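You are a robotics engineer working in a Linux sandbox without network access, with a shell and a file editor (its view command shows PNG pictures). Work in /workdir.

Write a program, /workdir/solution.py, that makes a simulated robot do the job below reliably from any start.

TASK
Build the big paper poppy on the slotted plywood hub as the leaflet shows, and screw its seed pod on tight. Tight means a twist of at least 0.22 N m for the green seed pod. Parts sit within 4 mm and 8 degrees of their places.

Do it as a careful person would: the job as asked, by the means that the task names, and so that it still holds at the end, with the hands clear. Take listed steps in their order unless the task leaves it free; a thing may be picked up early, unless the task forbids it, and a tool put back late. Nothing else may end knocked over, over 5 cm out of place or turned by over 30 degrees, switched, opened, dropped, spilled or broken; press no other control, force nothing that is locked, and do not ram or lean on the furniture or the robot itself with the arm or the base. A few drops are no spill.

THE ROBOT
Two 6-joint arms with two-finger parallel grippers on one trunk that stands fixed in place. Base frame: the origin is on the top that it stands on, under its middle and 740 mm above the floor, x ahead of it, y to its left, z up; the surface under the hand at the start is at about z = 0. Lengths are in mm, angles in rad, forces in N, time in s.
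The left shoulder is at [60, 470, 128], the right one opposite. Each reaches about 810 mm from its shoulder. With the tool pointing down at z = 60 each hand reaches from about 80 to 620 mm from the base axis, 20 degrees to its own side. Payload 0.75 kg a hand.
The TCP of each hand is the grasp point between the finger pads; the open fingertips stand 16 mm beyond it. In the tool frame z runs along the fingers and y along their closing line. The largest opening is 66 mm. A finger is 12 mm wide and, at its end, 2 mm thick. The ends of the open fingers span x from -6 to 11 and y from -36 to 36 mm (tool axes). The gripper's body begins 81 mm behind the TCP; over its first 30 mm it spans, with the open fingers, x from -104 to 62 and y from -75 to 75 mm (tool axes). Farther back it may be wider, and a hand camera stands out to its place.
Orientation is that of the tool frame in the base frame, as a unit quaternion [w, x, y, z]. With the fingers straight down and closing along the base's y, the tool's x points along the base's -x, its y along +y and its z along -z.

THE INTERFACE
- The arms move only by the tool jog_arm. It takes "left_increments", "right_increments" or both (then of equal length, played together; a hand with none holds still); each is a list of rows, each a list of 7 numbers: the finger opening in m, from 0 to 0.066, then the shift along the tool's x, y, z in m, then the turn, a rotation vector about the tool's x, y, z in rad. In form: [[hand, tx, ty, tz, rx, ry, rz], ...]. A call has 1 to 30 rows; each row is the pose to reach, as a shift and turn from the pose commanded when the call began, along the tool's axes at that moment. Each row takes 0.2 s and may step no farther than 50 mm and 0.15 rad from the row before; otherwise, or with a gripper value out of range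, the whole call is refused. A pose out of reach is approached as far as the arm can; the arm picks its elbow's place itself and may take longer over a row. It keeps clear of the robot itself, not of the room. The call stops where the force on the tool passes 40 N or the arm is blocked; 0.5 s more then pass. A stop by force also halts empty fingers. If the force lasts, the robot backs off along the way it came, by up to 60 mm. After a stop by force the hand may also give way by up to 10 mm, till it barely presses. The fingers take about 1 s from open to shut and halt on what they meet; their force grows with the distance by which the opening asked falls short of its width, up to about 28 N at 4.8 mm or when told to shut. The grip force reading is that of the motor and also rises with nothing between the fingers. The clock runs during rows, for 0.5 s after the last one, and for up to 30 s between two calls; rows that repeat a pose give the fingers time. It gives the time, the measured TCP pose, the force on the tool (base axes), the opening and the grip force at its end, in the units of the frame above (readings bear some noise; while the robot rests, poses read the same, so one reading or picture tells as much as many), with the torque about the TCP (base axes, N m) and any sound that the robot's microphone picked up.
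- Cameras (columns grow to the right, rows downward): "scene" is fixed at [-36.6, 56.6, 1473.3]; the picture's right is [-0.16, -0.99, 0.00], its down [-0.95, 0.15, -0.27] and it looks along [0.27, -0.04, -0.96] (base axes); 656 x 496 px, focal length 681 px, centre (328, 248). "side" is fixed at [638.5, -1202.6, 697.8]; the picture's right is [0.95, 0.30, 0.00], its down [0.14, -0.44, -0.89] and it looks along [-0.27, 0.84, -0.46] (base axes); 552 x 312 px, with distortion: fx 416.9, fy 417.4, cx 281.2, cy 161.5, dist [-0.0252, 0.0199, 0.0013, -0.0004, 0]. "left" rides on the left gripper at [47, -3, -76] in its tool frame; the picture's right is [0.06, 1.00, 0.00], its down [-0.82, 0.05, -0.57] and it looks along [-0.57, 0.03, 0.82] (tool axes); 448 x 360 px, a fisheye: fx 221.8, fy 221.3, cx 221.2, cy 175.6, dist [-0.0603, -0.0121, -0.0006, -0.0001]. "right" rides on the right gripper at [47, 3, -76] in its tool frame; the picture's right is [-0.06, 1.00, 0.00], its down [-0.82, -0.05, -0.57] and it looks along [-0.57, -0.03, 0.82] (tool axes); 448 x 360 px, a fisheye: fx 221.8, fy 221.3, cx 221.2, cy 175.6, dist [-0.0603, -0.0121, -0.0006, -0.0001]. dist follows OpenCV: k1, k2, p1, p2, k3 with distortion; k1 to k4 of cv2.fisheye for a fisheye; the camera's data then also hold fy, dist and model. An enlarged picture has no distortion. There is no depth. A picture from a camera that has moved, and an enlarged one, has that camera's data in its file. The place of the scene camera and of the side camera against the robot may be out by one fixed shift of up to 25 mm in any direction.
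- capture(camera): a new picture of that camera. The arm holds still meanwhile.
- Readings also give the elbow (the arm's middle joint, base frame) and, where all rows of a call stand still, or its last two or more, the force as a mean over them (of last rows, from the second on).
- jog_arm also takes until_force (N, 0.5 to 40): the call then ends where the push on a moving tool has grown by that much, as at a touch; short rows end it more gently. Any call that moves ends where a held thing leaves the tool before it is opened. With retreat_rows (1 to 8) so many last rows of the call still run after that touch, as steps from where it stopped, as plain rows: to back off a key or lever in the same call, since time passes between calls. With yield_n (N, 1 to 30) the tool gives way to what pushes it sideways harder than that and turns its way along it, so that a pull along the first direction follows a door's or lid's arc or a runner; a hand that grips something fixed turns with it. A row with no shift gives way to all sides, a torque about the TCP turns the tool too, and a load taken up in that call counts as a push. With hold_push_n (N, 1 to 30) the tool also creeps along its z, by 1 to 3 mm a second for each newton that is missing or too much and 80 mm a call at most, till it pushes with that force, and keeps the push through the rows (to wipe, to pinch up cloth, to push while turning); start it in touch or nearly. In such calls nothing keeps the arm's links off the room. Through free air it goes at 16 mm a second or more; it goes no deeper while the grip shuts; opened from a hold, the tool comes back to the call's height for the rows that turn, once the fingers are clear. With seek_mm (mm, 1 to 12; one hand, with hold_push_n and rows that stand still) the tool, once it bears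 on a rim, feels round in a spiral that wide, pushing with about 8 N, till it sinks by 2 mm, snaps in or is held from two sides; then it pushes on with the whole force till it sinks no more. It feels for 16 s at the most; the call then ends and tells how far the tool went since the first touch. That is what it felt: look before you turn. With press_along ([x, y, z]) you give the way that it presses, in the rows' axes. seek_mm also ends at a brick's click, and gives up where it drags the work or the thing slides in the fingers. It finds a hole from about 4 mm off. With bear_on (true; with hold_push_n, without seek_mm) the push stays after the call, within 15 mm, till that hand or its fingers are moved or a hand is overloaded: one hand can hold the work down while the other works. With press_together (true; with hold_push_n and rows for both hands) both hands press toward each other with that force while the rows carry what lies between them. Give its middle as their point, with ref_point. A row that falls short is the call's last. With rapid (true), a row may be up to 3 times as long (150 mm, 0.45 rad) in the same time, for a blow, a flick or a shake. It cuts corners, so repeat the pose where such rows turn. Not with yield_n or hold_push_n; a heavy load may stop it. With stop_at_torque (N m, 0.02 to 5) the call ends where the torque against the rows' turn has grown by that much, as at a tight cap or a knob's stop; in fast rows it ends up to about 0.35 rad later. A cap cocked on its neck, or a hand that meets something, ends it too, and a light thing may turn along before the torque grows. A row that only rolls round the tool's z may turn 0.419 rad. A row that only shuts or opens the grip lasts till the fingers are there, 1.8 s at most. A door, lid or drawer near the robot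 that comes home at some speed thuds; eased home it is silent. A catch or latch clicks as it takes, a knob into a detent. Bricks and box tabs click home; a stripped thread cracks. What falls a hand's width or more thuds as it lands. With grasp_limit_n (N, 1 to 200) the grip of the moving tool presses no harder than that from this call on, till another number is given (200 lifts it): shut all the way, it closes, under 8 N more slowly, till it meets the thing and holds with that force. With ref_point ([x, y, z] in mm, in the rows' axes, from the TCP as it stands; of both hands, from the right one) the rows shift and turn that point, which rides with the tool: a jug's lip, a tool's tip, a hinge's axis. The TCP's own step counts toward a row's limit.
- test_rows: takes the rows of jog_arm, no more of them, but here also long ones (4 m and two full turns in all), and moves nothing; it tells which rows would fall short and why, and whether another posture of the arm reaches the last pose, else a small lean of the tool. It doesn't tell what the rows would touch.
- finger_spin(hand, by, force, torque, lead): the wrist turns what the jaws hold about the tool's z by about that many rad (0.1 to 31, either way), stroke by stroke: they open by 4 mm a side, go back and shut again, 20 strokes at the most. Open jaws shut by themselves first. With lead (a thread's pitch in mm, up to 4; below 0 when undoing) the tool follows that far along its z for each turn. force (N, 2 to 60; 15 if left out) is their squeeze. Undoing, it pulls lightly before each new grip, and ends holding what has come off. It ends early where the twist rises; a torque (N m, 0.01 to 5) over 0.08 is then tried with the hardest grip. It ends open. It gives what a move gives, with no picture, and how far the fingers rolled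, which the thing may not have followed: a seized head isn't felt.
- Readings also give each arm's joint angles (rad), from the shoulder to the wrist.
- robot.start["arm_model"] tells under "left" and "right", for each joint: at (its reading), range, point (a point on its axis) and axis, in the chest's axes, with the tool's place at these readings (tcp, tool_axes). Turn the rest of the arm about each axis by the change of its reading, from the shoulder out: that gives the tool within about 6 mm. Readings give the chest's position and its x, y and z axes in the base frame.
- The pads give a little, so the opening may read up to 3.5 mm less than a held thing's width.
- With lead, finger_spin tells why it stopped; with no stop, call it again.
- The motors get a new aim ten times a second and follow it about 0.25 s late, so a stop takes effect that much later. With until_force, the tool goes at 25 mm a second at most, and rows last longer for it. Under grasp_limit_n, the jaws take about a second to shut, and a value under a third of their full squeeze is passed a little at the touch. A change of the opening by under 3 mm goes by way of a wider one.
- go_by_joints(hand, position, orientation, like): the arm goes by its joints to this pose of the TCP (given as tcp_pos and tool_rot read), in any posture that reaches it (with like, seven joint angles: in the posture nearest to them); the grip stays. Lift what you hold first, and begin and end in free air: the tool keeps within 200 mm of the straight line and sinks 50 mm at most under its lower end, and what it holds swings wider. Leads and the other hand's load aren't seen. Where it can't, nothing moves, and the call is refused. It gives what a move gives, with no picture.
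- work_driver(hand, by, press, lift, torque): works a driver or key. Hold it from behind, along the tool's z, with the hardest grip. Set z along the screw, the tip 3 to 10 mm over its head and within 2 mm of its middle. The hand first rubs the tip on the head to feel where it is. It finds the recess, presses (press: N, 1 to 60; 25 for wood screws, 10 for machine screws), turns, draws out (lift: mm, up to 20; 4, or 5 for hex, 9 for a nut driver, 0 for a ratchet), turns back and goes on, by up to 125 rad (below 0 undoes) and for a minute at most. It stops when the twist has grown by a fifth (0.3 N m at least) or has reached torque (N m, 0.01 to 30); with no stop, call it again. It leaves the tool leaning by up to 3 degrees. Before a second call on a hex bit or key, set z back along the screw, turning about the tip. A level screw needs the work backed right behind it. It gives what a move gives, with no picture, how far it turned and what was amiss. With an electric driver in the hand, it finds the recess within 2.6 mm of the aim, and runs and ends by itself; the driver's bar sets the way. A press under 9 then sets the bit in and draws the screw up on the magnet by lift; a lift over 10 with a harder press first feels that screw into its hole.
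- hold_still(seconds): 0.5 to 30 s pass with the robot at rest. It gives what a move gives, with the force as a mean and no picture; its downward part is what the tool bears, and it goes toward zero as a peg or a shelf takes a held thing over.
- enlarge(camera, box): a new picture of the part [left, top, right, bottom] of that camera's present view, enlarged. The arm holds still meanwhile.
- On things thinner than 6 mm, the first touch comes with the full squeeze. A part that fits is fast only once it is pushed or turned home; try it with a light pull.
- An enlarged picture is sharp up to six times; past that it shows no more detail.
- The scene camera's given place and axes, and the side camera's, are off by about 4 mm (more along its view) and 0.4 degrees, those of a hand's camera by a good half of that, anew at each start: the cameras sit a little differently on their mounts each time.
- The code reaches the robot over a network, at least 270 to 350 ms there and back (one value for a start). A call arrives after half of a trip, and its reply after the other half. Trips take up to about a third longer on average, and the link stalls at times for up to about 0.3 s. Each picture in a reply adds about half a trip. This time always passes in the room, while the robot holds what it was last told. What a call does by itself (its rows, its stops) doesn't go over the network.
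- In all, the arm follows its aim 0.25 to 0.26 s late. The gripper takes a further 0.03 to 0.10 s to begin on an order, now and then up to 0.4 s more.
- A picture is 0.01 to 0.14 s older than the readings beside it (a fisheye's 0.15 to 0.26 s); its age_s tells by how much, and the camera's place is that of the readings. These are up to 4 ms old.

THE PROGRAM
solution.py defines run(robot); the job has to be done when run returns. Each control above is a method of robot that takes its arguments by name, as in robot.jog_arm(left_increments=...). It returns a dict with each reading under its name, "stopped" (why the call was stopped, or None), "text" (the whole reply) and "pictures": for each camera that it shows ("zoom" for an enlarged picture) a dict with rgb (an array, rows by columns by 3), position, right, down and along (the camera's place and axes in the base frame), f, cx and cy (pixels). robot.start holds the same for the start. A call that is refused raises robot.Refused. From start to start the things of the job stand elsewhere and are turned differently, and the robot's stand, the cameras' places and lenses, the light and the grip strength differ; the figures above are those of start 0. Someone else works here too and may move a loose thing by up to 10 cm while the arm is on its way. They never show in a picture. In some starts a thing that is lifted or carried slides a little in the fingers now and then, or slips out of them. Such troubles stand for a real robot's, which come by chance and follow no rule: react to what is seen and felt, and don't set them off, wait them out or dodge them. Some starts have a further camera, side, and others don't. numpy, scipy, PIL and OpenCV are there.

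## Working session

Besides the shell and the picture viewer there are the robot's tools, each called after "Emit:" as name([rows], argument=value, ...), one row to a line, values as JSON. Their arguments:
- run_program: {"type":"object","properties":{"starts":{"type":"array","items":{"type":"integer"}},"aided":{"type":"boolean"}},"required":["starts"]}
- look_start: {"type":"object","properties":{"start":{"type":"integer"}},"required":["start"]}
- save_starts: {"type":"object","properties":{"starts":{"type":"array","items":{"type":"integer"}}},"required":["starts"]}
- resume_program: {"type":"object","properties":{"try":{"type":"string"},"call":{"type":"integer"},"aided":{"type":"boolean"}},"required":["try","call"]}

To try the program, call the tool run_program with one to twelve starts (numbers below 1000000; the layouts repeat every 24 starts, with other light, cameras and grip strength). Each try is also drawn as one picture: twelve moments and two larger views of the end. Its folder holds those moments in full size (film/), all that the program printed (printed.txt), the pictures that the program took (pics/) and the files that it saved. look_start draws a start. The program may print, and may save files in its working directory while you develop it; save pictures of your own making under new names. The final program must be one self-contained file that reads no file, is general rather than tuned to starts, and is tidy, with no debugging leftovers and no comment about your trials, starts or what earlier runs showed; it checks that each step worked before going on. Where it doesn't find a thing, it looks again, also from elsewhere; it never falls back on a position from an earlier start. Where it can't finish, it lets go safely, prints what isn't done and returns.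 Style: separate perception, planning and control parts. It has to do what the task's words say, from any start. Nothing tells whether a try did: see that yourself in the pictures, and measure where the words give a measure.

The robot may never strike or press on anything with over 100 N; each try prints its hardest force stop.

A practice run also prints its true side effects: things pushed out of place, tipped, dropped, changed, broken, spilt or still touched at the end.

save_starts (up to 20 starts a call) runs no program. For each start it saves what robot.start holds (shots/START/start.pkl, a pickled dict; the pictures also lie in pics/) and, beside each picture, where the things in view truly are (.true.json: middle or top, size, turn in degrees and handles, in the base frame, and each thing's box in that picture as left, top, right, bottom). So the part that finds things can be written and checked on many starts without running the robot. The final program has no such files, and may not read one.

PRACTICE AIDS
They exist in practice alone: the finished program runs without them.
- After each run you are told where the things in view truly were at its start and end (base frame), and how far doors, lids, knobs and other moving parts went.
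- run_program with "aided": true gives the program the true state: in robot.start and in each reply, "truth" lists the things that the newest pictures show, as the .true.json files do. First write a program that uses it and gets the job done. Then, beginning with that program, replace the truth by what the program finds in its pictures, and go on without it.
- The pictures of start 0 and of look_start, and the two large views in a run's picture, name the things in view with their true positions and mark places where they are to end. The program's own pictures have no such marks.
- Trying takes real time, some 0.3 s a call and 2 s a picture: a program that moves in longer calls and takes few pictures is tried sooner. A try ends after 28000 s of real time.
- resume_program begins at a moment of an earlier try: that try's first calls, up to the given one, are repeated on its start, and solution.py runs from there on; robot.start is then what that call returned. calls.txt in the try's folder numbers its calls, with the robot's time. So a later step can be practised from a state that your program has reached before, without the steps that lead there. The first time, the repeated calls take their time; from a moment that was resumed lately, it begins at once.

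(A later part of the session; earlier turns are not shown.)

```bash
cd /workdir/dev; cat src/30_planning.py
```

```text
# ======================================================================================
# Planning: grasps, free room, routes, the site of the flower and the next move
# ======================================================================================

# A grasp is the tool's pose in a part's frame, with the fingers' opening before and on the part.
Grasp = namedtuple("Grasp", "cost tool opening width fits")
# A move takes a part to a goal pose: a place on the hub or, with place None, a spot on the table.
Move = namedtuple("Move", "cost side part grasp goal place")

HOVER = 40.0
PARKED = {"left": np.array([1.8, -0.3, 2.0, 0, 1.44, 0]), "right": np.array([-1.8, -0.3, 2.0, 0, 1.44, 0])}


def pinch(height, lean, yaw=0.0):
    """The tool's pose with the pads centred at some height on a part's axis."""
    return frame(rot_z(yaw) @ rot_y(-lean) @ DOWN, (0, 0, height)) @ shift(-PAD_X, 0, -12)


def petal_grasps():
    """By the peg's head. With the blade away from the camera the peg's foot is in view, as fitting needs."""
    return ([Grasp(((lean - 12) / 25) ** 2, pinch(26, lean * DEG), 30, 15, True) for lean in range(-12, 61, 8)]
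            + [Grasp(0.5 + ((lean - 20) / 30) ** 2, pinch(26, -lean * DEG, np.pi), 30, 15, False) for lean in range(-4, 61, 16)])


def round_grasps(height, opening, width, cost=0.0):
    return [Grasp(cost + (lean / 22) ** 2, pinch(height + abs(lean) / 12, lean * DEG, yaw * DEG), opening, width, True)
            for lean in (0, -10, 10, -20, 20, -30) for yaw in range(0, 360, 20)]


GRASPS = {kind: sorted(grasps, key=lambda grasp: grasp.cost) for kind, grasps in {
    "large": petal_grasps(), "small": petal_grasps(), "ring": round_grasps(7.5, WIDE_OPEN, 54),
    "pod": round_grasps(13, 50, 32), "hub": round_grasps(30, 40, 23) + round_grasps(48, 24, 7, 1.0)}.items()}

CLOUDS = {**{kind: np.r_[blade.surface(), block((*-PEG_HALF, 0), (*PEG_HALF, PEG_HEIGHT), 7)] for kind, blade in BLADES.items()},
          "ring": np.r_[drum(RING_RADIUS + 1, 0, RING_TOP, 36), circle(15, RING_TOP, 12)],
          "pod": np.r_[drum(POD_RADIUS, 0, POD_TOP), circle(POD_RADIUS, 15)]}
DISC_CLOUD = np.concatenate([circle(HUB_RADIUS, 0, 60)] + [circle(r, HUB_TOP, int(r)) for r in (68, 58, 48, 38, 28, 18)])
POST_CLOUD = np.concatenate([circle(BOSS_RADIUS, z) for z in (26, 32, BOSS_TOP)] + [circle(STUD_RADIUS, z, 8) for z in (46, 53, STUD_TOP)])
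ROBOT_CLOUD = np.concatenate(
    [circle(POLE_RADIUS, z, 12) for z in range(20, 560, 15)] + [drum(POLE_FOOT, 0, 20, 30)]
    + [circle(radius, z, int(radius / 2)) + (60, y, 0) for y in (470, -470)
       for radius, z in [(ARM_FOOT, 0), (ARM_FOOT, 15), (90, 15)] + [(62, z) for z in range(30, 180, 15)]])


def flower_cloud(fitted, post=True):
    parts = [carry(pose, CLOUDS[kind]) for kind, pose in map(RESTING.get, fitted)]
    return np.concatenate([DISC_CLOUD] + [POST_CLOUD] * post + parts)


def fixture_cloud(world):
    clouds = [ROBOT_CLOUD]
    for board in world.boards:
        clouds.append(carry(board.pose, block((*np.negative(board.half), BOARD_TOP), (*board.half, BOARD_TOP), 9)))
        clouds += [socket + block((-SOCKET_HALF, -SOCKET_HALF, 7), (SOCKET_HALF, SOCKET_HALF, SOCKET_TOP - BOARD_TOP), 9) @ board.pose[:3, :3].T
                   for socket in board.sockets()]
    if world.leaflet is not None:
        face = block((0, -LEAFLET_HALF, 0), (0, LEAFLET_HALF, LEAFLET_HEIGHT), 12)
        clouds.append(carry(world.leaflet, face + np.outer(face[:, 2] * np.tan(LEAFLET_LEAN) - 5, (1, 0, 0))))
    return np.concatenate(clouds)


def plan_gap(points, others, most=80.0):
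    """The gap between two clouds as seen from above."""
    return min(cKDTree(others[:, :2]).query(points[:, :2], distance_upper_bound=most)[0].min(), most)


@lru_cache(maxsize=None)
def hand_shape(width, opening):
    """The centres and half sizes of boxes round one side of the hand, and the margin that each needs."""
    levels = np.array([FINGER_TIP, 12, 8, 3, -3, -11, -20, -30, -42, -72])
    shares = np.minimum((FINGER_TIP - levels) / 58, 1)
    fingers = [((-2 - 22 * upper, width / 2 + 5 * lower, top), (8.4 + 15.6 * upper, opening / 2 + 2 + 27 * upper, bottom))
               for bottom, top, lower, upper in zip(levels, levels[1:], shares, shares[1:])]
    boxes = np.r_[fingers, HAND_BOXES]
    return boxes.mean(1), (boxes[:, 1] - boxes[:, 0]) / 2, np.r_[1 + 3 * shares[1:], np.full(len(HAND_BOXES), 10.0)]


class Space:
    """Obstacles as points."""

    def __init__(self, *clouds):
        self.points = np.concatenate(clouds)
        self.tree = cKDTree(self.points)

    def room_for(self, points, most=40.0):
        return min(self.tree.query(points, distance_upper_bound=most)[0].min(), most)

    def room(self, kinematics, angles, tool, width, opening, most=40.0):
        """How many mm the hand and the forearm have to spare."""
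        _, elbow, wrist = kinematics.joints_at(angles)
        room = self.room_for(np.linspace(elbow, wrist, 8), most + 45) - 45
        local = (self.points - tool[:3, 3]) @ tool[:3, :3]
        local[:, 1] = np.abs(local[:, 1])
        local = local[(local < np.add((63, 76, FINGER_TIP), most)).all(1) & (local[:, 0] > -124 - most)]
        if len(local):
            centres, halves, margins = hand_shape(round(width), round(opening))
            outside = np.maximum(np.abs(local[:, None] - centres) - halves, 0)
            room = min(room, (np.sqrt(np.square(outside).sum(-1).min(0)) - margins).min())
        return room


class Planner:
    """Decides what to do next and how to get there, from what is known of the world."""

    def __init__(self, rig, world):
        self.rig, self.world = rig, world
        self.site = None
        self.failures = Counter()
        self.daring = 0.0  # how many mm of the margins round the hand may be given up

    # ---- room and reach

    def cloud(self, part):
        return flower_cloud(self.world.fitted) if part.kind == "hub" else CLOUDS[part.kind]

    def space(self, *absent, extra=()):
        parts = [part for part in [self.world.hub] + self.world.loose if part is not None and part not in absent]
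        return Space(fixture_cloud(self.world), *(carry(part.pose, self.cloud(part)) for part in parts), *extra)

    def strain(self, side, space, tools, width=WIDE_OPEN, opening=WIDE_OPEN):
        """A cost for how hard pressed an arm is at some poses; infinite where it can't take them."""
        kinematics = self.rig.arms[side]
        postures = [self.rig.angles_for(side, tool) for tool in tools]
        slack = min(map(kinematics.slack, postures))
        if slack < 0.04:
            return np.inf
        room = min(space.room(kinematics, angles, tool, width, opening, 8.0) for angles, tool in zip(postures, tools))
        return np.inf if room < -self.daring else max(0.35 - slack, 0) * 2 + max(6 - room, 0) / 10

    def strain_at(self, side, space, tool, grasp):
        return self.strain(side, space, (tool, shift(z=HOVER / 2) @ tool, shift(z=HOVER) @ tool), grasp.width, grasp.opening)

    def viewpoint(self, side, point, reach, roll=0.0, lean=0.0):
        """Joint readings for a clear look at a point, as near as may be to a roll and an outward lean."""
        space, outward = self.space(), point - self.rig.arms[side].shoulder
        bearing = rot_z(np.arctan2(outward[1], outward[0]))
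        choices = itertools.product(np.arange(-0.3, 1.2, 0.1), np.arange(-2.8, 2.9, 0.4), (0, 40, 100, 200))
        for leaning, rolled, farther in sorted(choices, key=lambda c: abs(c[0] - lean) + 0.3 * abs(c[1] - roll) + c[2] / 200):
            tool = frame(bearing @ rot_y(-leaning) @ rot_z(-rolled) @ DOWN, point) @ shift(-10, 0, -reach - farther)
            angles = self.rig.angles_for(side, tool)
            if self.rig.arms[side].slack(angles) > 0.08 and space.room(self.rig.arms[side], angles, tool, WIDE_OPEN, WIDE_OPEN) > 25:
                return angles
        return None

    # ---- routes

    def raised(self, side, angles, height, farthest):
        """The posture with the tool lifted to some height and drawn in toward the shoulder."""
        kinematics, tool = self.rig.arms[side], self.rig.tool(side, angles)
        tool[2, 3] = max(tool[2, 3], height)
        outward = np.array([np.cos(angles[0]), np.sin(angles[0]), 0])
        tool[:3, 3] -= outward * max((tool[:3, 3] - kinematics.shoulder) @ outward - farthest, 0)
        for _ in range(20):
            lifted = self.rig.angles_for(side, tool)
            if lifted[2] - kinematics.crank > 0.2:
                break
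            tool[:3, 3] -= 8 * outward
        lifted[5] = angles[5] + wrap(lifted[5] - angles[5])
        return np.clip(lifted, kinematics.low + 0.03, kinematics.high - 0.03)

    def route(self, side, start, goal, width, opening, load=None, grip=None):
        """Joint readings to pass through; load is the part in the hand and grip its pose in the tool's axes."""
        space, kinematics = self.space(load), self.rig.arms[side]
        carried = None if load is None else carry(grip, self.cloud(load)[::3])

        def room(angles):
            tool = self.rig.tool(side, angles)
            spare = min(space.room(kinematics, angles, tool, width, opening, 25.0), tool[2, 3] - 30)
            if carried is None:
                return spare
            points = carry(tool, carried)
            return min(spare, space.room_for(points, 25.0), points[:, 2].min())

        def tightest(points, enough):
            least = np.inf
            for first, second in zip(points, points[1:]):
                for angles in np.linspace(first, second, int((np.abs(second - first) * (30, 30, 25, 12, 12, 8)).max()) + 2):
                    least = min(least, room(angles))
                    if least < enough:
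                        return least
            return least

        wanted, best = min(22, room(start) - 1.5, room(goal) - 1.5), (-np.inf, None)
        for farthest, height in itertools.product((900, 380), (0, 100, 130, 170, 220, 280)):
            points = [start, self.raised(side, start, height, 900), self.raised(side, start, height, farthest),
                      self.raised(side, goal, height, farthest), self.raised(side, goal, height, 900), goal]
            least = tightest(points, best[0])
            if least > best[0]:
                best = (least, points)
            if least >= wanted:
                break
        return [second for first, second in zip(best[1], best[1][1:]) if np.abs(second - first).max() > 1e-3] or [goal]

    # ---- moves

    def picks(self, part, space):
        """Yields the (cost, side, grasp) triples by which a part can be taken."""
        sides = [side for side in SIDES if np.linalg.norm(part.pose[:3, 3] - self.rig.arms[side].shoulder) < 790]
        for grasp, side in itertools.product(GRASPS[part.kind], sides):
            strain = self.strain_at(side, space, part.pose @ grasp.tool, grasp)
            if np.isfinite(strain):
                yield grasp.cost + strain + 0.4 * self.failures[side, id(grasp)], side, grasp

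    def way_out(self, part):
        """The sideways shift with which a part is best begun to be lifted, to keep it off its neighbours."""
        others = [carry(other.pose, self.cloud(other)) for other in [self.world.hub] + self.world.loose if other is not part]
        space, points = Space(ROBOT_CLOUD, *others), carry(part.pose, self.cloud(part))
        return max([np.zeros(3)] + list(circle(9, 0, 8)) * (not stands(part.kind, part.pose)),
                   key=lambda aside: min(space.room_for(points + aside + height * UP, 9.0) for height in (3, 10, 20)))

    def picks_now(self, part):
        """All ways to take a part as things stand, the cheapest first."""
        own = flower_cloud(self.world.fitted, post=False) if part.kind == "hub" else CLOUDS[part.kind]
        beyond_grip = own[np.hypot(own[:, 0], own[:, 1]) > (16 if part.kind in (*BLADES, "hub") else 40)]
        return sorted(self.picks(part, self.space(part, extra=[carry(part.pose, beyond_grip)])), key=lambda entry: entry[0])

    def cheapest(self, part, picks, goals, space, limit=np.inf):
        """The best move out of some picks and some (cost, pose, place) goals, if one costs less than limit."""
        best = None
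        for pick_cost, side, grasp in picks:
            for goal_cost, goal, place in goals:
                cost = pick_cost + goal_cost
                if cost < limit - 0.05 and (grasp.fits or place is None):
                    cost += self.strain_at(side, space, goal @ grasp.tool, grasp)
                    if cost < limit:
                        best, limit = Move(cost, side, part, grasp, goal, place), cost
        return best

    def fitting_goals(self, kind, hub):
        turns = [np.eye(4)] if kind in BLADES else headings((0, 0, 0), 360, 30)
        return [(0.3 * self.failures[place], hub @ PLACES[place][1] @ turn, place)
                for place in self.world.open_places(kind) for turn in turns]

    def fitting(self, part, picks):
        """The best move that takes a part straight to a place where it covers no other."""
        goals = self.fitting_goals(part.kind, self.world.hub.pose)
        others = [carry(other.pose, CLOUDS[other.kind]) for other in self.world.loose if other is not part]
        if others and part.kind in BLADES:
            gaps = [plan_gap(carry(goal, CLOUDS[part.kind]), np.concatenate(others)) for _, goal, _ in goals]
            goals = [(cost + 8 / gap, goal, place) for (cost, goal, place), gap in zip(goals, gaps) if gap > 6]
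        return self.cheapest(part, picks, goals, self.space(part))

    def free_ground(self, points):
        """How far points are from anything that isn't bare table or a loose part."""
        depth = cv2.distanceTransform(self.world.ground.astype(np.uint8), cv2.DIST_L2, 3) * World.PITCH
        cells = np.rint((points[..., :2] - World.LOW) / World.PITCH).astype(int)
        inside = ((cells >= 0) & (cells < depth.shape[::-1])).all(-1)
        return np.where(inside, depth[cells[..., 1] * inside, cells[..., 0] * inside], 0)

    def flower_before(self, kind, site):
        """The cloud of the flower as it will stand when the last part of some kind has its turn."""
        return carry(site, flower_cloud(self.world.fitted if kind == "large" else self.world.fitted | set(range(8))))

    def spots(self, part):
        """(cost, pose) pairs at which a part can lie clear of everything and of the flower to be, the best first."""
        if part.kind in BLADES:
            turns = [BLADES[part.kind].lying(yaw) for yaw in np.arange(0, 360, 20) * DEG]
            turns = [shift(*-carry(turn, BLADES[part.kind].middle / 2)[:2]) @ turn for turn in turns]
        else:
            turns = [np.eye(4)]
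        grid = block((0, -640, 0), (560, 640, 0), 20)
        flower = carry(self.site, np.r_[flower_cloud(range(8)), flower_cloud(range(8)) * 1.06])
        taken = cKDTree(self.space(part, extra=[flower]).points[:, :2])
        grid = grid[(self.free_ground(grid) > 30) & (taken.query(grid[:, :2])[0] > 40)]
        found = []
        for turn in turns:
            points = grid[:, None] + carry(turn, CLOUDS[part.kind][::5])
            gaps = np.minimum(taken.query(points[..., :2], distance_upper_bound=45)[0], self.free_ground(points) + 5).min(1)
            found += [((45 - min(gap, 45)) / 30 + np.linalg.norm(spot - self.site[:3, 3]) / 1500, shift(*spot) @ turn)
                      for gap, spot in zip(gaps, grid) if gap > 17]
        return sorted(found, key=lambda entry: entry[0])

    def setting_aside(self, part, picks, must_help=False):
        """A move to a spot on the table; if may be, to one from which the part can be fitted straight away."""
        if not picks:
            return None
        now, then = self.space(part), self.space(part, self.world.hub, extra=[self.flower_before(part.kind, self.site)])
        at_site = self.space(part, self.world.hub)
        fitters = [(cost, side, grasp) for side in SIDES for grasp in GRASPS[part.kind][:24] if grasp.fits
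                   for cost in [min(self.strain_at(side, at_site, goal @ grasp.tool, grasp) + grasp.cost
                                    for _, goal, _ in self.fitting_goals(part.kind, self.site)[::1 if part.kind in BLADES else 3])]
                   if np.isfinite(cost)]
        fitters.sort(key=lambda entry: entry[0])
        best, limit = None, np.inf
        for cost, spot in self.spots(part):
            if cost + picks[0][0] > limit - 0.3:
                break
            near = [side for side in SIDES if np.linalg.norm(spot[:3, 3] - self.rig.arms[side].shoulder) < 720]
            onward = self.cheapest(part, [entry for entry in fitters if entry[1] in near], [(0, spot, None)], then, limit - cost)
            if onward or not must_help:
                goals = [(cost + (onward.cost if onward else 4), spot, None)]
                move = self.cheapest(part, [entry for entry in picks[:30] if entry[1] in near], goals, now, limit)
                best, limit = (move, move.cost) if move else (best, limit)
        return best

    # ---- the flower's site

    def in_the_way(self, site):
        """The loose parts that a flower at some site would cover or shut in before their turn."""
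        least, hardest = (6, 4.0) if site is self.world.hub.pose else (16, 2.0)

        def hindered(part):
            flower = self.flower_before(part.kind, site)
            gap = plan_gap(carry(part.pose, CLOUDS[part.kind]), flower)
            if gap < least or gap >= 80:
                return gap < least
            space = self.space(part, self.world.hub, extra=[flower, flower + (0, 0, 8)])
            return not any(cost < hardest for cost, _, _ in self.picks(part, space))
        return list(filter(hindered, self.world.loose))

    def builders(self, site):
        """For each kind still to be fitted, the arms that could fit it anywhere on a hub at this site."""
        space = Space(fixture_cloud(self.world))
        able = {}
        for kind in {PLACES[place][0] for place in self.world.open_places()}:
            goals = self.fitting_goals(kind, site)
            grasp = GRASPS[kind][0]
            able[kind] = [side for side in SIDES
                          if (all if kind in BLADES else any)(np.isfinite(self.strain_at(side, space, goal @ grasp.tool, grasp))
                                                              for _, goal, _ in goals)]
        return able

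    def choose_site(self):
        """Where to build: the fewest extra moves, with room and reach to spare. Gives the hub's move too."""
        world, hub = self.world, self.world.hub
        ways = {part: self.picks_now(part) for part in world.loose}
        pickers = {part: {side for _, side, grasp in ways[part] if grasp.fits and grasp.cost < 1} for part in world.loose}
        shut_in = [part for part in world.loose if not ways[part] and any(self.picks(part, self.space(part, hub)))]
        fixtures = Space(fixture_cloud(world))
        uprights = Space(fixtures.points[fixtures.points[:, 2] > SOCKET_TOP + 2])
        whole, picks = flower_cloud(range(8))[::3], None

        def relays(able):
            return sum(1.6 for part in world.loose if not pickers[part] & set(able(part.kind)))

        candidates = [(-1.2 - 0.3 * len(world.fitted), hub.pose)]
        if self.site is not None and distance(self.site, hub.pose) > 25:
            candidates.append((-0.3, self.site))
        grid = block((140, -330, 0), (500, 330, 0), 19)
        grid = grid[(self.free_ground(grid) > HUB_RADIUS + 10) & (fixtures.tree.query(grid + 10 * UP)[0] > HUB_RADIUS + 15)]
        candidates += [(0.0, frame(rot_z(heading(hub.pose)), spot)) for spot in grid]
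        estimates = []
        for cost, pose in candidates:
            spans = {side: np.linalg.norm((pose[:3, 3] - self.rig.arms[side].shoulder)[:2]) for side in SIDES}
            within = [side for side in SIDES if 280 < spans[side] < 590]
            if within:
                cost += max(0, max(spans[side] for side in within) - 545) / 80
                near = sum(np.linalg.norm(carry(part.pose, CLOUDS[part.kind].mean(0))[:2] - pose[:2, 3]) < 165
                           for part in world.loose if part.kind != "large")
                estimates.append((cost + relays(lambda kind: within) + near, cost, pose))
        best = (np.inf, None, None)
        for estimate, base, pose in sorted(estimates, key=lambda entry: entry[0]):
            if estimate > best[0] - 0.1:
                break
            for turn in (0,) if pose is hub.pose or pose is self.site else (0, 15, -15, 30, -30, 45):
                site = pose @ frame(rot_z(turn * DEG))
                room = min(2.5 * fixtures.room_for(carry(site, whole)), uprights.room_for(carry(site, whole), 45.0))
                cost = base + abs(turn) / 300 + (45 - room) / 20
                if room < (6 if pose is hub.pose else 22) or cost + estimate - base - 1.5 > best[0]:
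                    continue
                able = self.builders(site)
                cost += relays(able.get) if all(able.values()) else np.inf
                if cost < best[0]:
                    cost += sum(12 if part in shut_in else 1 for part in self.in_the_way(site))
                if cost < best[0]:
                    picks = self.picks_now(hub) if picks is None and pose is not hub.pose else picks
                    move = None if pose is hub.pose else self.cheapest(hub, picks, [(0, site, None)], fixtures)
                    if move or pose is hub.pose:
                        best = (cost, site, move)
        return best[1:]

    def next_move(self):
        """The next thing to do, with the widest margins that leave a way on; None if there is none."""
        for self.daring in (0.0, 3.0, 7.0):
            move = self.best_move()
            if move:
                return move
        return None

    def best_move(self):
        world = self.world
        self.site, hub_move = self.choose_site()
        if self.site is None:
            return None
        kind = PLACES[world.open_places()[0]][0]
        by_nearness = sorted(world.loose, key=lambda part: distance(part.pose, self.site))
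        due = [part for part in by_nearness if part.kind == kind]
        blockers = self.in_the_way(self.site)
        attempts = itertools.chain(
            (self.setting_aside(part, self.picks_now(part)) for part in by_nearness if part in blockers and (hub_move or part not in due)),
            [hub_move] if hub_move else (self.fitting(part, self.picks_now(part)) for part in sorted(due, key=lambda part: self.failures[part])),
            (self.setting_aside(part, self.picks_now(part), True) for part in due))
        return next(filter(None, attempts), None)

    @staticmethod
    def as_held(move, grip):
        """The one pick that stands for how a part has come to sit in the hand; grip is its pose in the tool's axes."""
        tool = inverse(grip)
        lowest_tip = carry(tool, finger_hull(move.grasp.width, 1)[:4])[:, 2].min()
        fits = move.grasp.fits and (move.part.kind not in BLADES or lowest_tip > HUB_TOP - SLOT_FLOOR + 0.5)
        return [(0.0, move.side, move.grasp._replace(tool=tool, fits=fits))]

    def onward(self, move, grip):
        """The move planned anew for a held part, or None if it can't be made."""
        if move.place is not None:
            return self.fitting(move.part, self.as_held(move, grip))
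        return self.cheapest(move.part, self.as_held(move, grip), [(0, move.goal, None)], self.space(move.part))

    def giving_up(self, move, grip):
        """A move that puts a held part down on the table, for a fresh start."""
        aside = move.part.kind != "hub" and self.setting_aside(move.part, self.as_held(move, grip))
        return aside or move._replace(place=None, goal=move.part.pose)
```

```bash
cd /workdir/dev; cat src/40_control.py
```

```text
# ======================================================================================
# Control: the arms and the cameras
# ======================================================================================

class Setback(Exception):
    """A step didn't work out; the job looks again and goes on from there."""


class Arm:
    """Moves one tool along true poses, against the friction and sag of its soft joints.

    A joint stands still while its lag (reading less command) is within band of centre. To move it,
    the command has to lead by band; the arm learns both from each move.
    """

    BAND = np.array([5.0, 13.0, 5.5, 1.5, 2.5, 5.0]) / 1000
    STILL = np.array([0.8, 1.2, 1.2, 1.5, 1.5, 3.0]) / 1000
    STIFFNESS = 255000.0  # N mm for each rad of lag
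    ROW_SHIFT, ROW_TURN = 46.0, 0.14

    def __init__(self, robot, rig, side):
        self.robot, self.rig, self.side, self.kin = robot, rig, side, rig.arms[side]
        self.band, self.centre, self.sense = self.BAND.copy(), np.zeros(6), np.zeros(6)
        self.opening, self.holding = WIDE_OPEN, None  # the opening asked for, and the width of what is held
        self.note(robot.start)
        self.command = self.angles.copy()

    def note(self, reply):
        self.reply = reply
        self.angles = self.rig.read_angles(self.side, reply)
        self.force = np.array(reply[self.side + "_ft_force"], float)
        self.moment = np.array(reply[self.side + "_moment"], float)
        self.gap = float(reply[self.side + "_opening"])

    @property
    def pose(self):
        return self.rig.tool(self.side, self.angles)

    def rows(self, commands):
        back = inverse(self.kin.forward(self.command))
        steps = [back @ self.kin.forward(command) for command in commands]
        return np.array([np.r_[self.opening / 1000, step[:3, 3] / 1000, turn_vector(step)] for step in steps])

    def subdivide(self, commands):
        """Put in further commands wherever two lie more than a row apart."""
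        result, last = [], self.command
        for command in commands:
            count = 1
            while not self.fits_rows([last + (command - last) * k / count for k in range(count + 1)]):
                count += 1 + count // 8
            result += [last + (command - last) * k / count for k in range(1, count + 1)]
            last = command
        return result

    def fits_rows(self, commands):
        poses = [self.kin.forward(command) for command in commands]
        return all(distance(a, b) < self.ROW_SHIFT and np.trace(a[:3, :3].T @ b[:3, :3]) > 1 + 2 * np.cos(self.ROW_TURN)
                   for a, b in zip(poses, poses[1:]))

    def jog(self, rows, **options):
        try:
            self.note(self.robot.jog_arm(**{self.side + "_increments": np.asarray(rows).tolist()}, **options))
        except self.robot.Refused as refusal:
            self.relax()
            raise Setback(f"the {self.side} arm refused a move: {refusal}") from refusal
        if "out of reach" in self.reply["text"]:
            self.relax()
            raise Setback(f"the {self.side} arm can't reach there")
        return self.reply["stopped"]

    def keeps_hold(self):
        return self.holding is not None and abs(self.gap - self.holding) < 4

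    def send(self, commands, **options):
        """Play joint commands as rows, in as few calls as may be."""
        commands = self.subdivide(commands)
        while commands:
            rows = self.rows(commands[:30])
            fine = np.linalg.norm(np.diff(rows[:, 4:], axis=0), axis=1) < 0.149
            count = len(rows) if fine.all() else int(fine.argmin()) + 1
            stopped = self.jog(rows[:count], **options)
            if stopped:
                self.relax()
                raise Setback(f"the {self.side} arm stopped: {stopped}")
            self.command, commands = commands[count - 1], commands[count:]
        if self.holding is not None and not self.keeps_hold():
            raise Setback(f"something has slipped in the {self.side} hand")

    def follow(self, targets, learn=True, **options):
        """Lead the joints through the given readings."""
        before, earlier_sense = self.angles, self.sense
        place, commands = before.copy(), []
        for target in targets:
            moves = np.abs(target - place) > self.STILL
            sense = np.sign(target - place) * moves
            place = np.where(moves, target, place)
            commands.append(place - self.centre + sense * self.band)
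        self.send(commands, **options)
        if not learn:
            self.sense = np.zeros(6)
            return
        lag = self.angles - self.command
        short = (targets[-1] - self.angles) * sense
        reverses = (sense * earlier_sense < 0) & (np.abs(targets[-1] - before) < 0.06)
        self.band = np.clip(self.band + 0.2 * short * reverses, 0.6 * self.BAND, 1.6 * self.BAND)
        trust = np.clip(np.abs(targets[-1] - before)[:3].max() / 0.1, 0.4, 1.0)
        found = np.where(sense != 0, lag + sense * self.band, np.clip(self.centre, lag - self.band, lag + self.band))
        self.centre = self.centre + trust * (found - self.centre)
        self.sense = np.where(sense != 0, sense, earlier_sense)

    def glide(self, goal, step=25.0, **options):
        """Move the tool along a straight line, step mm a row."""
        way = difference(self.pose, goal)
        count = int(max(np.linalg.norm(way[3:]) / step, np.linalg.norm(way[:3]) / 0.12)) + 1
        poses = [self.pose @ nudge(way * k / count) for k in range(1, count + 1)]
        self.follow([self.rig.angles_for(self.side, pose) for pose in poses], **options)

    def rise(self, height, step=10.0):
        self.glide(shift(z=height) @ self.pose, step)

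    def touch_down(self, depth):
        """Go straight down until the tool or its load meets something, by depth mm at the most."""
        with contextlib.suppress(Setback):
            self.glide(shift(z=-depth) @ self.pose, 5, learn=False, until_force=6)

    def downward(self, tool):
        """How the readings change for each mm that the tool sinks."""
        return (self.rig.angles_for(self.side, shift(z=-10) @ tool) - self.rig.angles_for(self.side, tool)) / 10

    def close_in(self, goal, point, within, tries=5):
        """Come down onto a pose until a point of the tool is within so many mm sideways of its aim.

        Each try takes the same run-up, so that friction does the same each time and can be allowed for,
        and leaves every joint ready to go on sinking.
        """
        target, down = self.rig.angles_for(self.side, goal), self.downward(goal)
        sense = np.where(down < 0, -1.0, 1.0)
        run_up = 9 * down + 0.005 * sense
        for _ in range(tries):
            aim = target - self.centre + sense * self.band
            start = aim - run_up - 2 * sense * self.band
            self.send([start] * 2 + [aim - run_up * share for share in (0.9, 0.55, 0.25, 0.0)])
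            self.centre = self.centre + 0.8 * (self.angles - target)
            miss = carry(goal, point) - carry(self.pose, point)
            if np.linalg.norm(miss[:2]) < within and abs(miss[2]) < 1.5:
                break
        self.sense = sense

    def sink(self, depth, step=3.0):
        """Go on down from where close_in ended."""
        pose, here = self.pose, self.rig.angles_for(self.side, self.pose)
        count = int(depth / step) + 1
        self.send([self.command + self.rig.angles_for(self.side, shift(z=-depth * k / count) @ pose) - here for k in range(1, count + 1)])

    def levers(self):
        """The torque on each joint, in N mm, for each newton that the tool presses down with."""
        outward = np.array([np.cos(self.angles[0]), np.sin(self.angles[0]), 0])
        shoulder, elbow, wrist = ((self.pose[:3, 3] - joint) @ outward for joint in self.kin.joints_at(self.angles))
        return np.array([0, shoulder, elbow, 0, wrist, 0])

    def bear_down(self, force):
        """Press straight down on what the tool rests on, with about that many newtons."""
        levers = self.levers()
        lead = self.band * np.sign(levers) * (np.abs(levers) > 20) + force * levers / self.STIFFNESS
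        self.send([self.angles - self.centre + lead * share for share in (0.5, 0.8, 1.0)])

    def seek(self, width, force):
        """Let the tool feel for a hole below it."""
        self.jog([[self.opening / 1000] + [0.0] * 6] * 3, hold_push_n=force, seek_mm=width, press_along=(-self.pose[2, :3]).tolist())
        self.relax()

    def roll(self, angle, rate=0.4, pitch=0.0, **options):
        """Turn about the tool's own z, rate rad a row, following a thread; tells whether the turn was cut short."""
        count, sink = int(abs(angle) / rate) + 1, pitch * angle / (2 * np.pi)
        stopped = self.jog([[self.opening / 1000, 0, 0, sink * share / 1000, 0, 0, angle * share]
                            for share in np.arange(1, count + 1) / count], **options)
        self.command = self.command + self.downward(self.pose) * sink + (0, 0, 0, 0, 0, angle)
        return bool(stopped)

    def grip(self, opening):
        """Open or shut the fingers, with the arm bearing on nothing."""
        rows = 1 if opening == 0 else 2 + int(abs(opening - self.gap) / 14)
        self.opening, self.holding = float(opening), None
        self.send([self.angles - self.centre] * rows)

    def seize(self, width):
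        """Shut the fingers; tells whether they have met something of about that width."""
        self.grip(0)
        self.holding = self.gap if abs(self.gap - width) < 4 else None
        return self.keeps_hold()

    def relax(self):
        """Take the present posture as the command, after the robot has moved or stopped by itself."""
        self.command, self.sense = self.angles - self.centre, np.zeros(6)
        self.resync()

    def resync(self):
        """Tell the robot the command outright, so that both agree on it."""
        pose = self.kin.forward(self.command)
        x, y, z, w = Rotation.from_matrix(pose[:3, :3]).as_quat().tolist()
        try:
            self.note(self.robot.go_by_joints(hand=self.side, position=pose[:3, 3].tolist(), orientation=[w, x, y, z],
                                              like=list(self.reply[self.side + "_joint angles"])))
        except self.robot.Refused:
            self.command = self.angles.copy()


class Eyes:
    """Takes pictures and turns them into views."""


    def __init__(self, robot, rig):
        self.robot, self.rig = robot, rig

    def whole(self, camera):
        return self.rig.view(camera, self.robot.capture(camera=camera)["pictures"][camera])

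    def close_up(self, camera, point, radius, tool=None):
        """A view of the ball of that radius round a point, enlarged if that shows more."""
        lens = self.rig.view(camera, self.robot.start["pictures"][camera])
        if tool is not None:
            lens.pose = tool @ self.rig.mount(camera)
        half = radius * lens.scale(point)
        if half < 0.45 * lens.size.min():
            middle = np.clip(lens.project(point), half, lens.size - half)
            zoom = self.robot.enlarge(camera=camera, box=np.r_[middle - half, middle + half].round(1).tolist())["pictures"]["zoom"]
            if zoom["f"] > lens.focal[0]:
                return self.rig.view(camera, zoom)
        return self.whole(camera)

    def from_hand(self, arm, point=None, radius=None):
        """A view from an arm's camera, enlarged round a point if one is given, with the fingers marked off."""
        view = self.whole(arm.side) if point is None else self.close_up(arm.side, point, radius, arm.pose)
        for sign in (1, -1):
            view.cover(carry(view.tool, finger_hull(arm.gap, sign)[:8]), margin=1.2)
            carriage = block((-24, arm.gap / 2 + 5, -72), (24, arm.gap / 2 + 45, -42), 12) * (1, sign, 1)
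            view.cover(carry(view.tool, carriage), margin=0.5)
        return view
```

```bash
cd /workdir/dev; cat src/50_job.py
```

```text
# ======================================================================================
# The job
# ======================================================================================

NAMES = {"large": "large petal", "small": "small petal", "ring": "stamen ring", "pod": "seed pod", "hub": "hub"}

# The heights above its seat at which a part meets the rim, has surely gone in and is home, and the force for that.
Entry = namedtuple("Entry", "rim inside home force")
ENTRIES = {"large": Entry(16.0, 12.5, 2.0, 10), "small": Entry(16.0, 12.5, 2.0, 10),
           "ring": Entry(22.0, 18.5, 2.0, 4), "pod": Entry(10.0, 9.0, 9.0, 4)}


class Builder:
    """Looks, plans one move, makes it and checks it, until the poppy is built."""

    CALIBRATION_VIEWS = ((0.0, 0.5, 120), (1.3, 0.3, 150), (-1.3, 0.15, 110), (2.5, 0.2, 110))  # roll, lean, reach
    LOOKOUTS = ((130, 150), (330, 150), (230, 420), (480, 380), (250, 580), (30, 250))
    HALF_STROKE, POD_OPENING = 2.75, 48.0
    SEATING_TWIST, FINAL_TWIST = 0.16, 0.28  # N m; the job asks for 0.22

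    def __init__(self, robot):
        self.robot, self.rig, self.world = robot, Rig(robot.start), World()
        self.planner, self.eyes = Planner(self.rig, self.world), Eyes(robot, self.rig)
        self.arms = {side: Arm(robot, self.rig, side) for side in SIDES}
        self.calibrated, self.tight = False, False
        self.twist, self.idle_twists = 0.0, [0.1]  # what the pod has borne, and the readings while it ran free
        self.move, self.grip = None, None  # the move under way, and its part's pose in the tool's axes while held

    # ---- getting about

    def travel(self, arm, angles):
        """Take a free route to a posture, with the other arm out of the way."""
        for other in self.arms.values():
            if other is not arm and angles is not PARKED[arm.side]:
                self.park(other)
        load = self.move.part if arm.keeps_hold() else None
        opening = arm.gap if load else max(arm.gap, arm.opening)
        width = arm.gap if load else min(arm.gap, arm.opening)
        arm.follow(self.planner.route(arm.side, arm.angles, angles, width, opening, load, self.grip))

    def hover(self, arm, tool, height=HOVER):
        self.travel(arm, self.rig.angles_for(arm.side, shift(z=height) @ tool))

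    def park(self, arm):
        if abs(arm.angles[0] - PARKED[arm.side][0]) > 0.1:
            self.travel(arm, PARKED[arm.side])
            arm.resync()

    def go_and_look(self, arm, point, reach, roll=0.0, lean=0.0):
        angles = self.planner.viewpoint(arm.side, point, reach, roll, lean)
        if angles is None:
            raise Setback("there is no clear view")
        arm.opening = WIDE_OPEN
        self.travel(arm, angles)

    # ---- looking

    def scene_view(self):
        for arm in self.arms.values():
            self.park(arm)
        view = self.eyes.whole("scene")
        for arm in self.arms.values():
            for hull in arm_hulls(arm.kin, arm.angles):
                view.cover(hull)
        view.cover(drum(POLE_FOOT, 0, 20))
        return view

    def survey(self):
        """Bring the world up to date from the scene camera, and hunt with the hands' cameras for what it misses."""
        view = self.scene_view()
        if not self.calibrated:
            self.world.map_fixtures(view)
        self.world.review(view)
        for (x, y), (side, sign) in itertools.product(self.LOOKOUTS, zip(SIDES, (1, -1))):
            if not self.world.missing() or (self.world.hub and not self.calibrated):
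                return
            self.go_and_look(self.arms[side], np.array([x, sign * y, 0.0]), 260)
            self.world.review(self.eyes.from_hand(self.arms[side]))
        if self.world.hub is None:
            raise Setback("the hub is nowhere to be seen")

    def calibrate(self):
        """Look at the hub from several sides with each hand, and find the rig's errors from that."""
        world, seen_in_scene = self.world, self.world.hub.pose
        self.rig.sightings = []
        for arm in self.arms.values():
            for roll, lean, reach in self.CALIBRATION_VIEWS:
                top = carry(world.hub.pose, (0, 0, HUB_TOP))
                self.go_and_look(arm, top, reach, roll, lean)
                view = self.eyes.from_hand(arm, top, 110)
                fit = sight_flower(view, world, 60, (0.1, 0.1, 0.1, 10, 10, 15))
                if fit:
                    self.rig.add_sighting(arm.side, view, fit)
            if sum(sighting[0] == arm.side for sighting in self.rig.sightings) < 3:
                raise Setback("the hub isn't where it was")
            world.hub.pose, misfit = self.rig.calibrate(world.hub.pose)
            if misfit > 8:
                raise Setback("the views of the hub disagree")
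        self.rig.scene_shift += world.hub.pose[:3, 3] - seen_in_scene[:3, 3]
        world.map_fixtures(self.scene_view())
        world.loose, self.calibrated = [], True

    def find_flower(self, arm, roll=0.0):
        """Go and take a close look at the flower; gives the view."""
        top = carry(self.world.hub.pose, (0, 0, HUB_TOP))
        self.go_and_look(arm, top, 150, roll)
        view = self.eyes.from_hand(arm, top, 130)
        self.measure_flower(view, 40)
        return view

    def measure_flower(self, view, reach):
        """Update the hub's pose from a view; it is looked for farther afield if it isn't within reach."""
        doubt = (0.004, 0.004, 0.05, 4, 4, 2)
        fit = sight_flower(view, self.world, reach, doubt) or sight_flower(view, self.world, 50, doubt)
        if fit is None:
            raise Setback("the hub isn't where it was")
        self.world.hub.pose = frame(rot_z(heading(fit.pose)), fit.pose[:3, 3])

    def inspect(self, move):
        """Take a close look at the part that a move is about."""
        arm, part = self.arms[move.side], move.part
        roll = self.rig.angles_for(arm.side, part.pose @ move.grasp.tool)[5]
        if part.kind == "hub":
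            self.find_flower(arm, roll)
            return
        middle = carry(part.pose, CLOUDS[part.kind].mean(0) * (0.8, 1, 1))
        best = None
        for reach, turn, radius in ((135, 0.0, 110 if part.kind in BLADES else 70), (190, -1.2, 200), (135, 1.2, 110)):
            self.go_and_look(arm, middle, reach, roll + turn * np.sign(roll))
            fit = sight_loose(self.eyes.from_hand(arm, middle, radius), self.world, part)
            if fit and (best is None or fit.share > best.share):
                best, part.pose = fit, fit.pose
                middle = carry(part.pose, CLOUDS[part.kind].mean(0) * (0.8, 1, 1))
            if best and best.share > 0.75:
                break
        if best is None:
            self.world.forget(part)
            raise Setback(f"a {NAMES[part.kind]} isn't where it was")

    def measure_grip(self, arm):
        """See how the held part sits in the fingers; tells whether it could be made out."""
        kind = self.move.part.kind
        looks = [((35, 0, 30), 75, True), ((4, 0, 14), 42, False)] if kind in BLADES else [((0, 0, 14), 42, True)]
        for point, radius, roughly in looks:
            view = self.eyes.from_hand(arm, carry(arm.pose @ self.grip, point), radius)
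            grip = sight_held(view, kind, self.grip, roughly)
            if grip is None:
                return not roughly
            self.grip = grip
        return True

    # ---- picking up and putting down

    def pick_up(self, arm, part, grasp):
        petal = part.kind in BLADES
        arm.opening = WIDE_OPEN if petal else grasp.opening
        self.hover(arm, part.pose @ grasp.tool)
        if part.kind == "hub":
            self.measure_flower(self.eyes.from_hand(arm, part.pose[:3, 3], 100), 6)
        else:
            view = self.eyes.from_hand(arm, carry(part.pose, (25, 0, 25) if petal else (0, 0, 8)), 70 if petal else 48)
            doubt = (0.04, 0.04, 0.03, 2, 2, 2) if petal else (LEVEL, LEVEL, LEVEL, 2, 2, 1.5)
            fit = refine(view, resting_outline(part.kind, part.pose), part.pose, doubt, 3)
            if fit.share < 0.75:
                anew = sight_loose(view, self.world, part)
                fit = anew if anew and anew.share > fit.share + 0.05 else fit
            change = difference(part.pose, fit.pose) if petal else np.r_[0, 0, 0, fit.pose[:3, 3] - part.pose[:3, 3]]
            part.pose = fit.pose if petal else frame(part.pose[:3, :3], fit.pose[:3, 3])
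            if fit.share < 0.6 or np.linalg.norm(change[:3]) > 12 * DEG or np.linalg.norm(change[3:]) > 15:
                raise Setback(f"the {NAMES[part.kind]} has moved")
        tool, clear = part.pose @ grasp.tool, 18.0
        if part.kind in ("ring", "pod"):
            clear = carry(part.pose, CLOUDS[part.kind])[:, 2].max() + 5 - carry(tool, (PAD_X, 0, FINGER_TIP))[2]
        arm.opening = grasp.opening
        self.come_down(arm, tool, clear, (PAD_X, 0, 12))
        if not arm.seize(grasp.width):
            raise Setback(f"the fingers missed the {NAMES[part.kind]}")
        self.grip = inverse(arm.pose) @ part.pose
        self.grip[1, 3] -= carry(self.grip, carry(grasp.tool, (PAD_X, 0, 12)))[1]
        aside = self.planner.way_out(part)
        if aside.any():
            arm.glide(shift(*aside + 3 * UP) @ arm.pose, 3)
        arm.rise(HOVER, 8)

    def come_down(self, arm, tool, clear, point):
        """Line a point of the tool up at a clear height above a pose, and sink onto that pose."""
        arm.glide(shift(z=clear + 12) @ tool)
        arm.close_in(shift(z=clear) @ tool, point, 1.1)
        arm.sink(arm.pose[2, 3] - tool[2, 3], 5)
        if arm.pose[2, 3] - tool[2, 3] > 6:
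            raise Setback("the fingers have landed on something")

    def let_go(self, arm):
        part, pose = self.move.part, arm.pose @ self.grip
        arm.grip(self.move.grasp.opening)
        part.pose, self.grip = pose, None
        arm.rise(HOVER + 5, 8)

    def put_down(self, arm):
        self.hover(arm, self.move.goal @ inverse(self.grip))
        if self.move.part.kind != "hub" and self.measure_grip(arm) and not self.planner.onward(self.move, self.grip):
            self.move = self.planner.giving_up(self.move, self.grip)
            self.hover(arm, self.move.goal @ inverse(self.grip))
        tool = self.move.goal @ inverse(self.grip)
        arm.glide(shift(z=22) @ tool)
        arm.close_in(shift(z=11) @ tool, (0, 0, 0), 3.0, 2)
        arm.sink(arm.pose[2, 3] - tool[2, 3] + 1.5)
        self.let_go(arm)
        self.move.part.pose = self.move.goal

    # ---- fitting

    def seat_pose(self):
        """The held part's pose when it is home; ring and pod keep the turn that was planned."""
        kind, pose = PLACES[self.move.place]
        seat = self.world.hub.pose @ pose
        return seat if kind in BLADES else frame(self.move.goal[:3, :3], seat[:3, 3])

    def offset(self, arm):
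        """Where the held part is, seen from its seat."""
        return (inverse(self.seat_pose()) @ arm.pose @ self.grip)[:3, 3]

    def measure_seat(self, arm):
        """Measure the hub past the held part; gives the part's offset from its seat."""
        between = (carry(self.world.hub.pose, (0, 0, HUB_TOP)) + (arm.pose @ self.grip)[:3, 3]) / 2
        view = self.eyes.from_hand(arm, between, 72)
        cover_part(view, self.move.part.kind, view.tool @ self.grip)
        self.measure_flower(view, 3)
        return (inverse(self.seat_pose()) @ view.tool @ self.grip)[:3, 3]

    def approach(self, arm):
        """Carry the held part to the flower, measure both, and plan anew if either has shifted.

        A peg is measured outward of its slot, where it doesn't merge with the slot's dark mouth.
        """
        kind = self.move.part.kind
        for attempt in range(4):
            tool = self.seat_pose() @ inverse(self.grip)
            self.hover(arm, self.seat_pose() @ shift(x=20 * (kind in BLADES)) @ inverse(self.grip),
                       ENTRIES[kind].rim + 26 + 10 * attempt)
            if not self.measure_grip(arm):
                continue
            self.measure_seat(arm)
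            change = difference(tool, self.seat_pose() @ inverse(self.grip))
            if np.linalg.norm(change[:3]) < 4 * DEG and np.linalg.norm(change[3:]) < 6:
                return
            move = self.planner.onward(self.move, self.grip)
            if move is None:
                break
            self.move = move
        raise Setback(f"the {NAMES[kind]} can't be fitted as it sits in the fingers")

    def line_up(self, arm, height):
        """Bring the held part to a height straight above its seat."""
        arm.glide(shift(z=height + 16) @ self.seat_pose() @ inverse(self.grip))
        for _ in range(3):
            arm.close_in(shift(z=height) @ self.seat_pose() @ inverse(self.grip), self.grip[:3, 3], 0.6)
            if np.linalg.norm(self.measure_seat(arm)[:2]) < 0.8:
                break

    def fit_in(self, arm):
        """Lower the held part into its slot or onto the stud, and press it home."""
        kind = self.move.part.kind
        entry = ENTRIES[kind]
        for _ in range(3):
            self.approach(arm)
            self.line_up(arm, entry.rim + 4)
            arm.sink(self.offset(arm)[2] - entry.rim + 8)
            if self.offset(arm)[2] > entry.inside:
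                arm.seek(4, 8)
            if self.offset(arm)[2] <= entry.inside:
                break
            arm.rise(24, 6)
        else:
            raise Setback(f"the {NAMES[kind]} won't go in")
        if kind != "pod":
            with contextlib.suppress(Setback):
                arm.glide(shift(z=-self.offset(arm)[2]) @ arm.pose, 3, learn=False)
                for _ in range(4):
                    before = self.offset(arm)[2]
                    arm.bear_down(entry.force)
                    if before - self.offset(arm)[2] < 0.5 and self.offset(arm)[2] < entry.home:
                        break
        self.let_go(arm)

    def press_home(self, arm, pose):
        """Press on a peg's head with the shut fingertips."""
        tool = frame(arm.pose[:3, :3], carry(pose, (0, 0, PEG_HEIGHT))) @ shift(-PAD_X, 0, -FINGER_TIP)
        arm.grip(0)
        self.come_down(arm, shift(z=1) @ tool, 6, (PAD_X, 0, FINGER_TIP))
        for _ in range(4):
            arm.bear_down(18)
        arm.rise(HOVER - 10, 8)
        arm.grip(self.move.grasp.opening)

    def confirm(self, arm):
        """See that the part just let go sits in its place, and only then count it as fitted."""
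        world, part, place = self.world, self.move.part, self.move.place
        world.fitted.add(place)
        world.loose.remove(part)
        seen, above, middle = None, arm.angles, carry(world.hub.pose @ PLACES[place][1], (0, 0, 20))
        for attempt in range(4):
            with contextlib.suppress(Setback):
                if seen is not None and part.kind in BLADES:
                    self.travel(arm, above)
                    self.press_home(arm, seen)
                elif attempt:
                    self.go_and_look(arm, middle, 130, above[5] + (-1) ** attempt * 0.4 * attempt)
                seen, view = None, self.eyes.from_hand(arm, middle, 85)
                self.measure_flower(view, 6)
                seen = sight_fitted(view, world, place)
                if seen is not None and is_home(place, inverse(world.hub.pose) @ seen):
                    return
        world.fitted.remove(place)
        if seen is not None:
            world.loose.append(Part(part.kind, seen))
        raise Setback(f"the {NAMES[part.kind]} doesn't sit right")

    def adopt(self, part):
        """Take over a petal that is found standing in a slot."""
        place = self.world.place_of(part)
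        goal, grasp = self.world.hub.pose @ PLACES[place][1], GRASPS[part.kind][0]
        side = min(SIDES, key=lambda side: self.planner.strain_at(side, self.planner.space(part), goal @ grasp.tool, grasp))
        self.move = Move(0.0, side, part, grasp, goal, place)
        self.hover(self.arms[side], goal @ grasp.tool, HOVER + 5)
        self.confirm(self.arms[side])
        self.move = None

    # ---- screwing

    def measure_pod(self, arm, height):
        """Measure the flower, and how far the pod stands above its seat."""
        view = self.eyes.from_hand(arm, carry(self.world.hub.pose, (0, 0, 45)), 54)
        self.measure_flower(view, 6)
        pose = sight_fitted(view, self.world, "pod", height)
        if pose is None:
            raise Setback("the seed pod isn't on the stud")
        return carry(inverse(self.world.hub.pose @ PLACES["pod"][1]), pose[:3, 3])[2]

    def over_pod(self, arm, height):
        """The tool's pose with the pod on its roll axis and the wrist wound back."""
        pod = carry(self.world.hub.pose @ PLACES["pod"][1], (0, 0, height))
        angles = self.rig.angles_for(arm.side, frame(DOWN, pod + (FINGER_TIP + 13) * UP))
        angles[5] = -self.HALF_STROKE
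        return self.rig.tool(arm.side, angles)

    def stroke(self, arm, height):
        """Turn the pod on by one stroke, bearing on it so that the hub stays put; tells whether it came to a stop."""
        if not arm.seize(2 * POD_RADIUS - 2):
            raise Setback("the fingers missed the seed pod")
        arm.bear_down(6 if height > POD_TRAVEL - 2 else 12)
        rate = 0.4 if height > 2.6 else 0.1
        stopped = any(arm.roll(self.HALF_STROKE, rate, THREAD_PITCH, stop_at_torque=self.SEATING_TWIST) for _ in range(2))
        self.idle_twists += [abs(arm.moment[2])] * (not stopped)
        arm.relax()
        return stopped

    def tighten(self, arm):
        """Twist the seated pod, bearing on it harder each time that the hub gives way first."""
        for force in (12, 14, 16, 18, 21, 24):
            arm.bear_down(force)
            arm.roll(0.16, 0.03)
            twist = abs(arm.moment[2]) - np.percentile(self.idle_twists, 75)
            tips = carry(inverse(self.world.hub.pose @ PLACES["pod"][1]), carry(arm.pose, (0, 0, FINGER_TIP)))
            if tips[2] < 2 or not arm.keeps_hold():
                break
            self.twist = max(self.twist, twist)
            if self.twist >= self.FINAL_TWIST:
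                break
        arm.relax()

    def screw(self):
        """Turn the pod down stroke by stroke until it is seated and tight."""
        arm = min(self.arms.values(), key=lambda arm: np.linalg.norm(arm.kin.shoulder - self.world.hub.pose[:3, 3]))
        self.twist = 0.0
        self.find_flower(arm)
        arm.opening = self.POD_OPENING
        self.hover(arm, self.over_pod(arm, POD_TRAVEL))
        heights = [self.measure_pod(arm, POD_TRAVEL / 2)]
        self.come_down(arm, self.over_pod(arm, heights[0]), POD_TOP - 4, (0, 0, 8))
        for _ in range(20):
            arm.close_in(self.over_pod(arm, heights[-1]), (0, 0, 8), 0.8, 4)
            stopped = self.stroke(arm, heights[-1])
            if stopped and heights[-1] < 3 and arm.angles[5] < self.HALF_STROKE - 0.7:
                self.tighten(arm)
            if stopped and heights[-1] >= 3:
                arm.roll(-self.HALF_STROKE - arm.angles[5], 0.3, THREAD_PITCH)
                arm.relax()
            arm.grip(self.POD_OPENING)
            arm.roll(-self.HALF_STROKE - arm.angles[5])
            arm.relax()
            heights.append(self.measure_pod(arm, heights[-1]))
            self.tight = self.twist >= self.FINAL_TWIST and heights[-1] < 2
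            if self.tight or (len(heights) > 4 and heights[-1] > POD_TRAVEL - 1.5):
                break
        arm.rise(HOVER + 10, 8)
        if not self.tight and heights[-1] > POD_TRAVEL - 1.5:
            self.world.fitted.remove("pod")
            self.world.loose.append(Part("pod", self.world.hub.pose @ PLACES["pod"][1] @ shift(z=heights[-1])))
        if not self.tight:
            raise Setback("the seed pod won't screw down")

    # ---- the whole

    def make_move(self):
        """Plan a move, look closely at its part, plan again, and carry the move out."""
        inspected = []
        while True:
            self.move = self.planner.next_move()
            if self.move is None:
                raise Setback("no arm can get on from here")
            if self.move.part in inspected:
                break
            self.inspect(self.move)
            inspected.append(self.move.part)
            if self.world.place_of(self.move.part) is not None:
                self.adopt(self.move.part)
                return
        arm = self.arms[self.move.side]
        self.pick_up(arm, self.move.part, self.move.grasp)
        if self.move.place is None:
            self.put_down(arm)
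        else:
            self.fit_in(arm)
            self.confirm(arm)
        self.move = None

    def recover(self):
        """After a setback: set down what is still in the hand, and get the hands clear."""
        move = self.move
        if move is not None:
            self.planner.failures.update([move.part, move.place, (move.side, id(move.grasp))])
        if self.grip is not None:
            arm = self.arms[move.side]
            with contextlib.suppress(Setback):
                if arm.keeps_hold():
                    arm.rise(20, 6)
                    self.move = self.planner.giving_up(move, self.grip)
                    self.put_down(arm)
            if self.grip is not None:
                arm.holding = None
                if arm.gap > 3:
                    arm.touch_down(arm.pose[2, 3] - 25)
                self.world.forget(move.part)
        self.move, self.grip = None, None
        for arm in self.arms.values():
            with contextlib.suppress(Setback):
                if arm.opening == 0:
                    arm.grip(min(arm.gap + 16, WIDE_OPEN))
                if arm.pose[2, 3] < 120:
                    arm.rise(HOVER, 8)

    def step(self):
        self.survey()
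        if not self.calibrated:
            self.calibrate()
        elif self.world.open_places():
            self.make_move()
        else:
            self.screw()

    def build(self):
        for arm in self.arms.values():
            arm.resync()
        self.world.map_fixtures(self.rig.view("scene", self.robot.start["pictures"]["scene"]))
        self.work()

    def work(self):
        setbacks = Counter()  # for each stage of the flower
        for _ in range(80):
            if self.tight or setbacks[len(self.world.fitted)] >= 8:
                break
            try:
                self.step()
            except Setback as setback:
                print(f"Setback: {setback}.")
                setbacks[len(self.world.fitted)] += 1
                self.recover()
        for arm in self.arms.values():
            with contextlib.suppress(Setback):
                self.park(arm)

    def report(self):
        left_out = Counter(NAMES[PLACES[place][0]] for place in self.world.open_places())
        undone = [f"{count} x {name} not fitted" for name, count in left_out.items()]
        undone += ["the seed pod is not screwed tight"] * (not self.tight)
        if undone:
            return "Not done: " + ", ".join(undone) + "."
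        return f"The poppy is built, and its seed pod has borne a twist of {self.twist:.2f} N m."


def run(robot):
    builder = Builder(robot)
    builder.build()
    print(builder.report())
```

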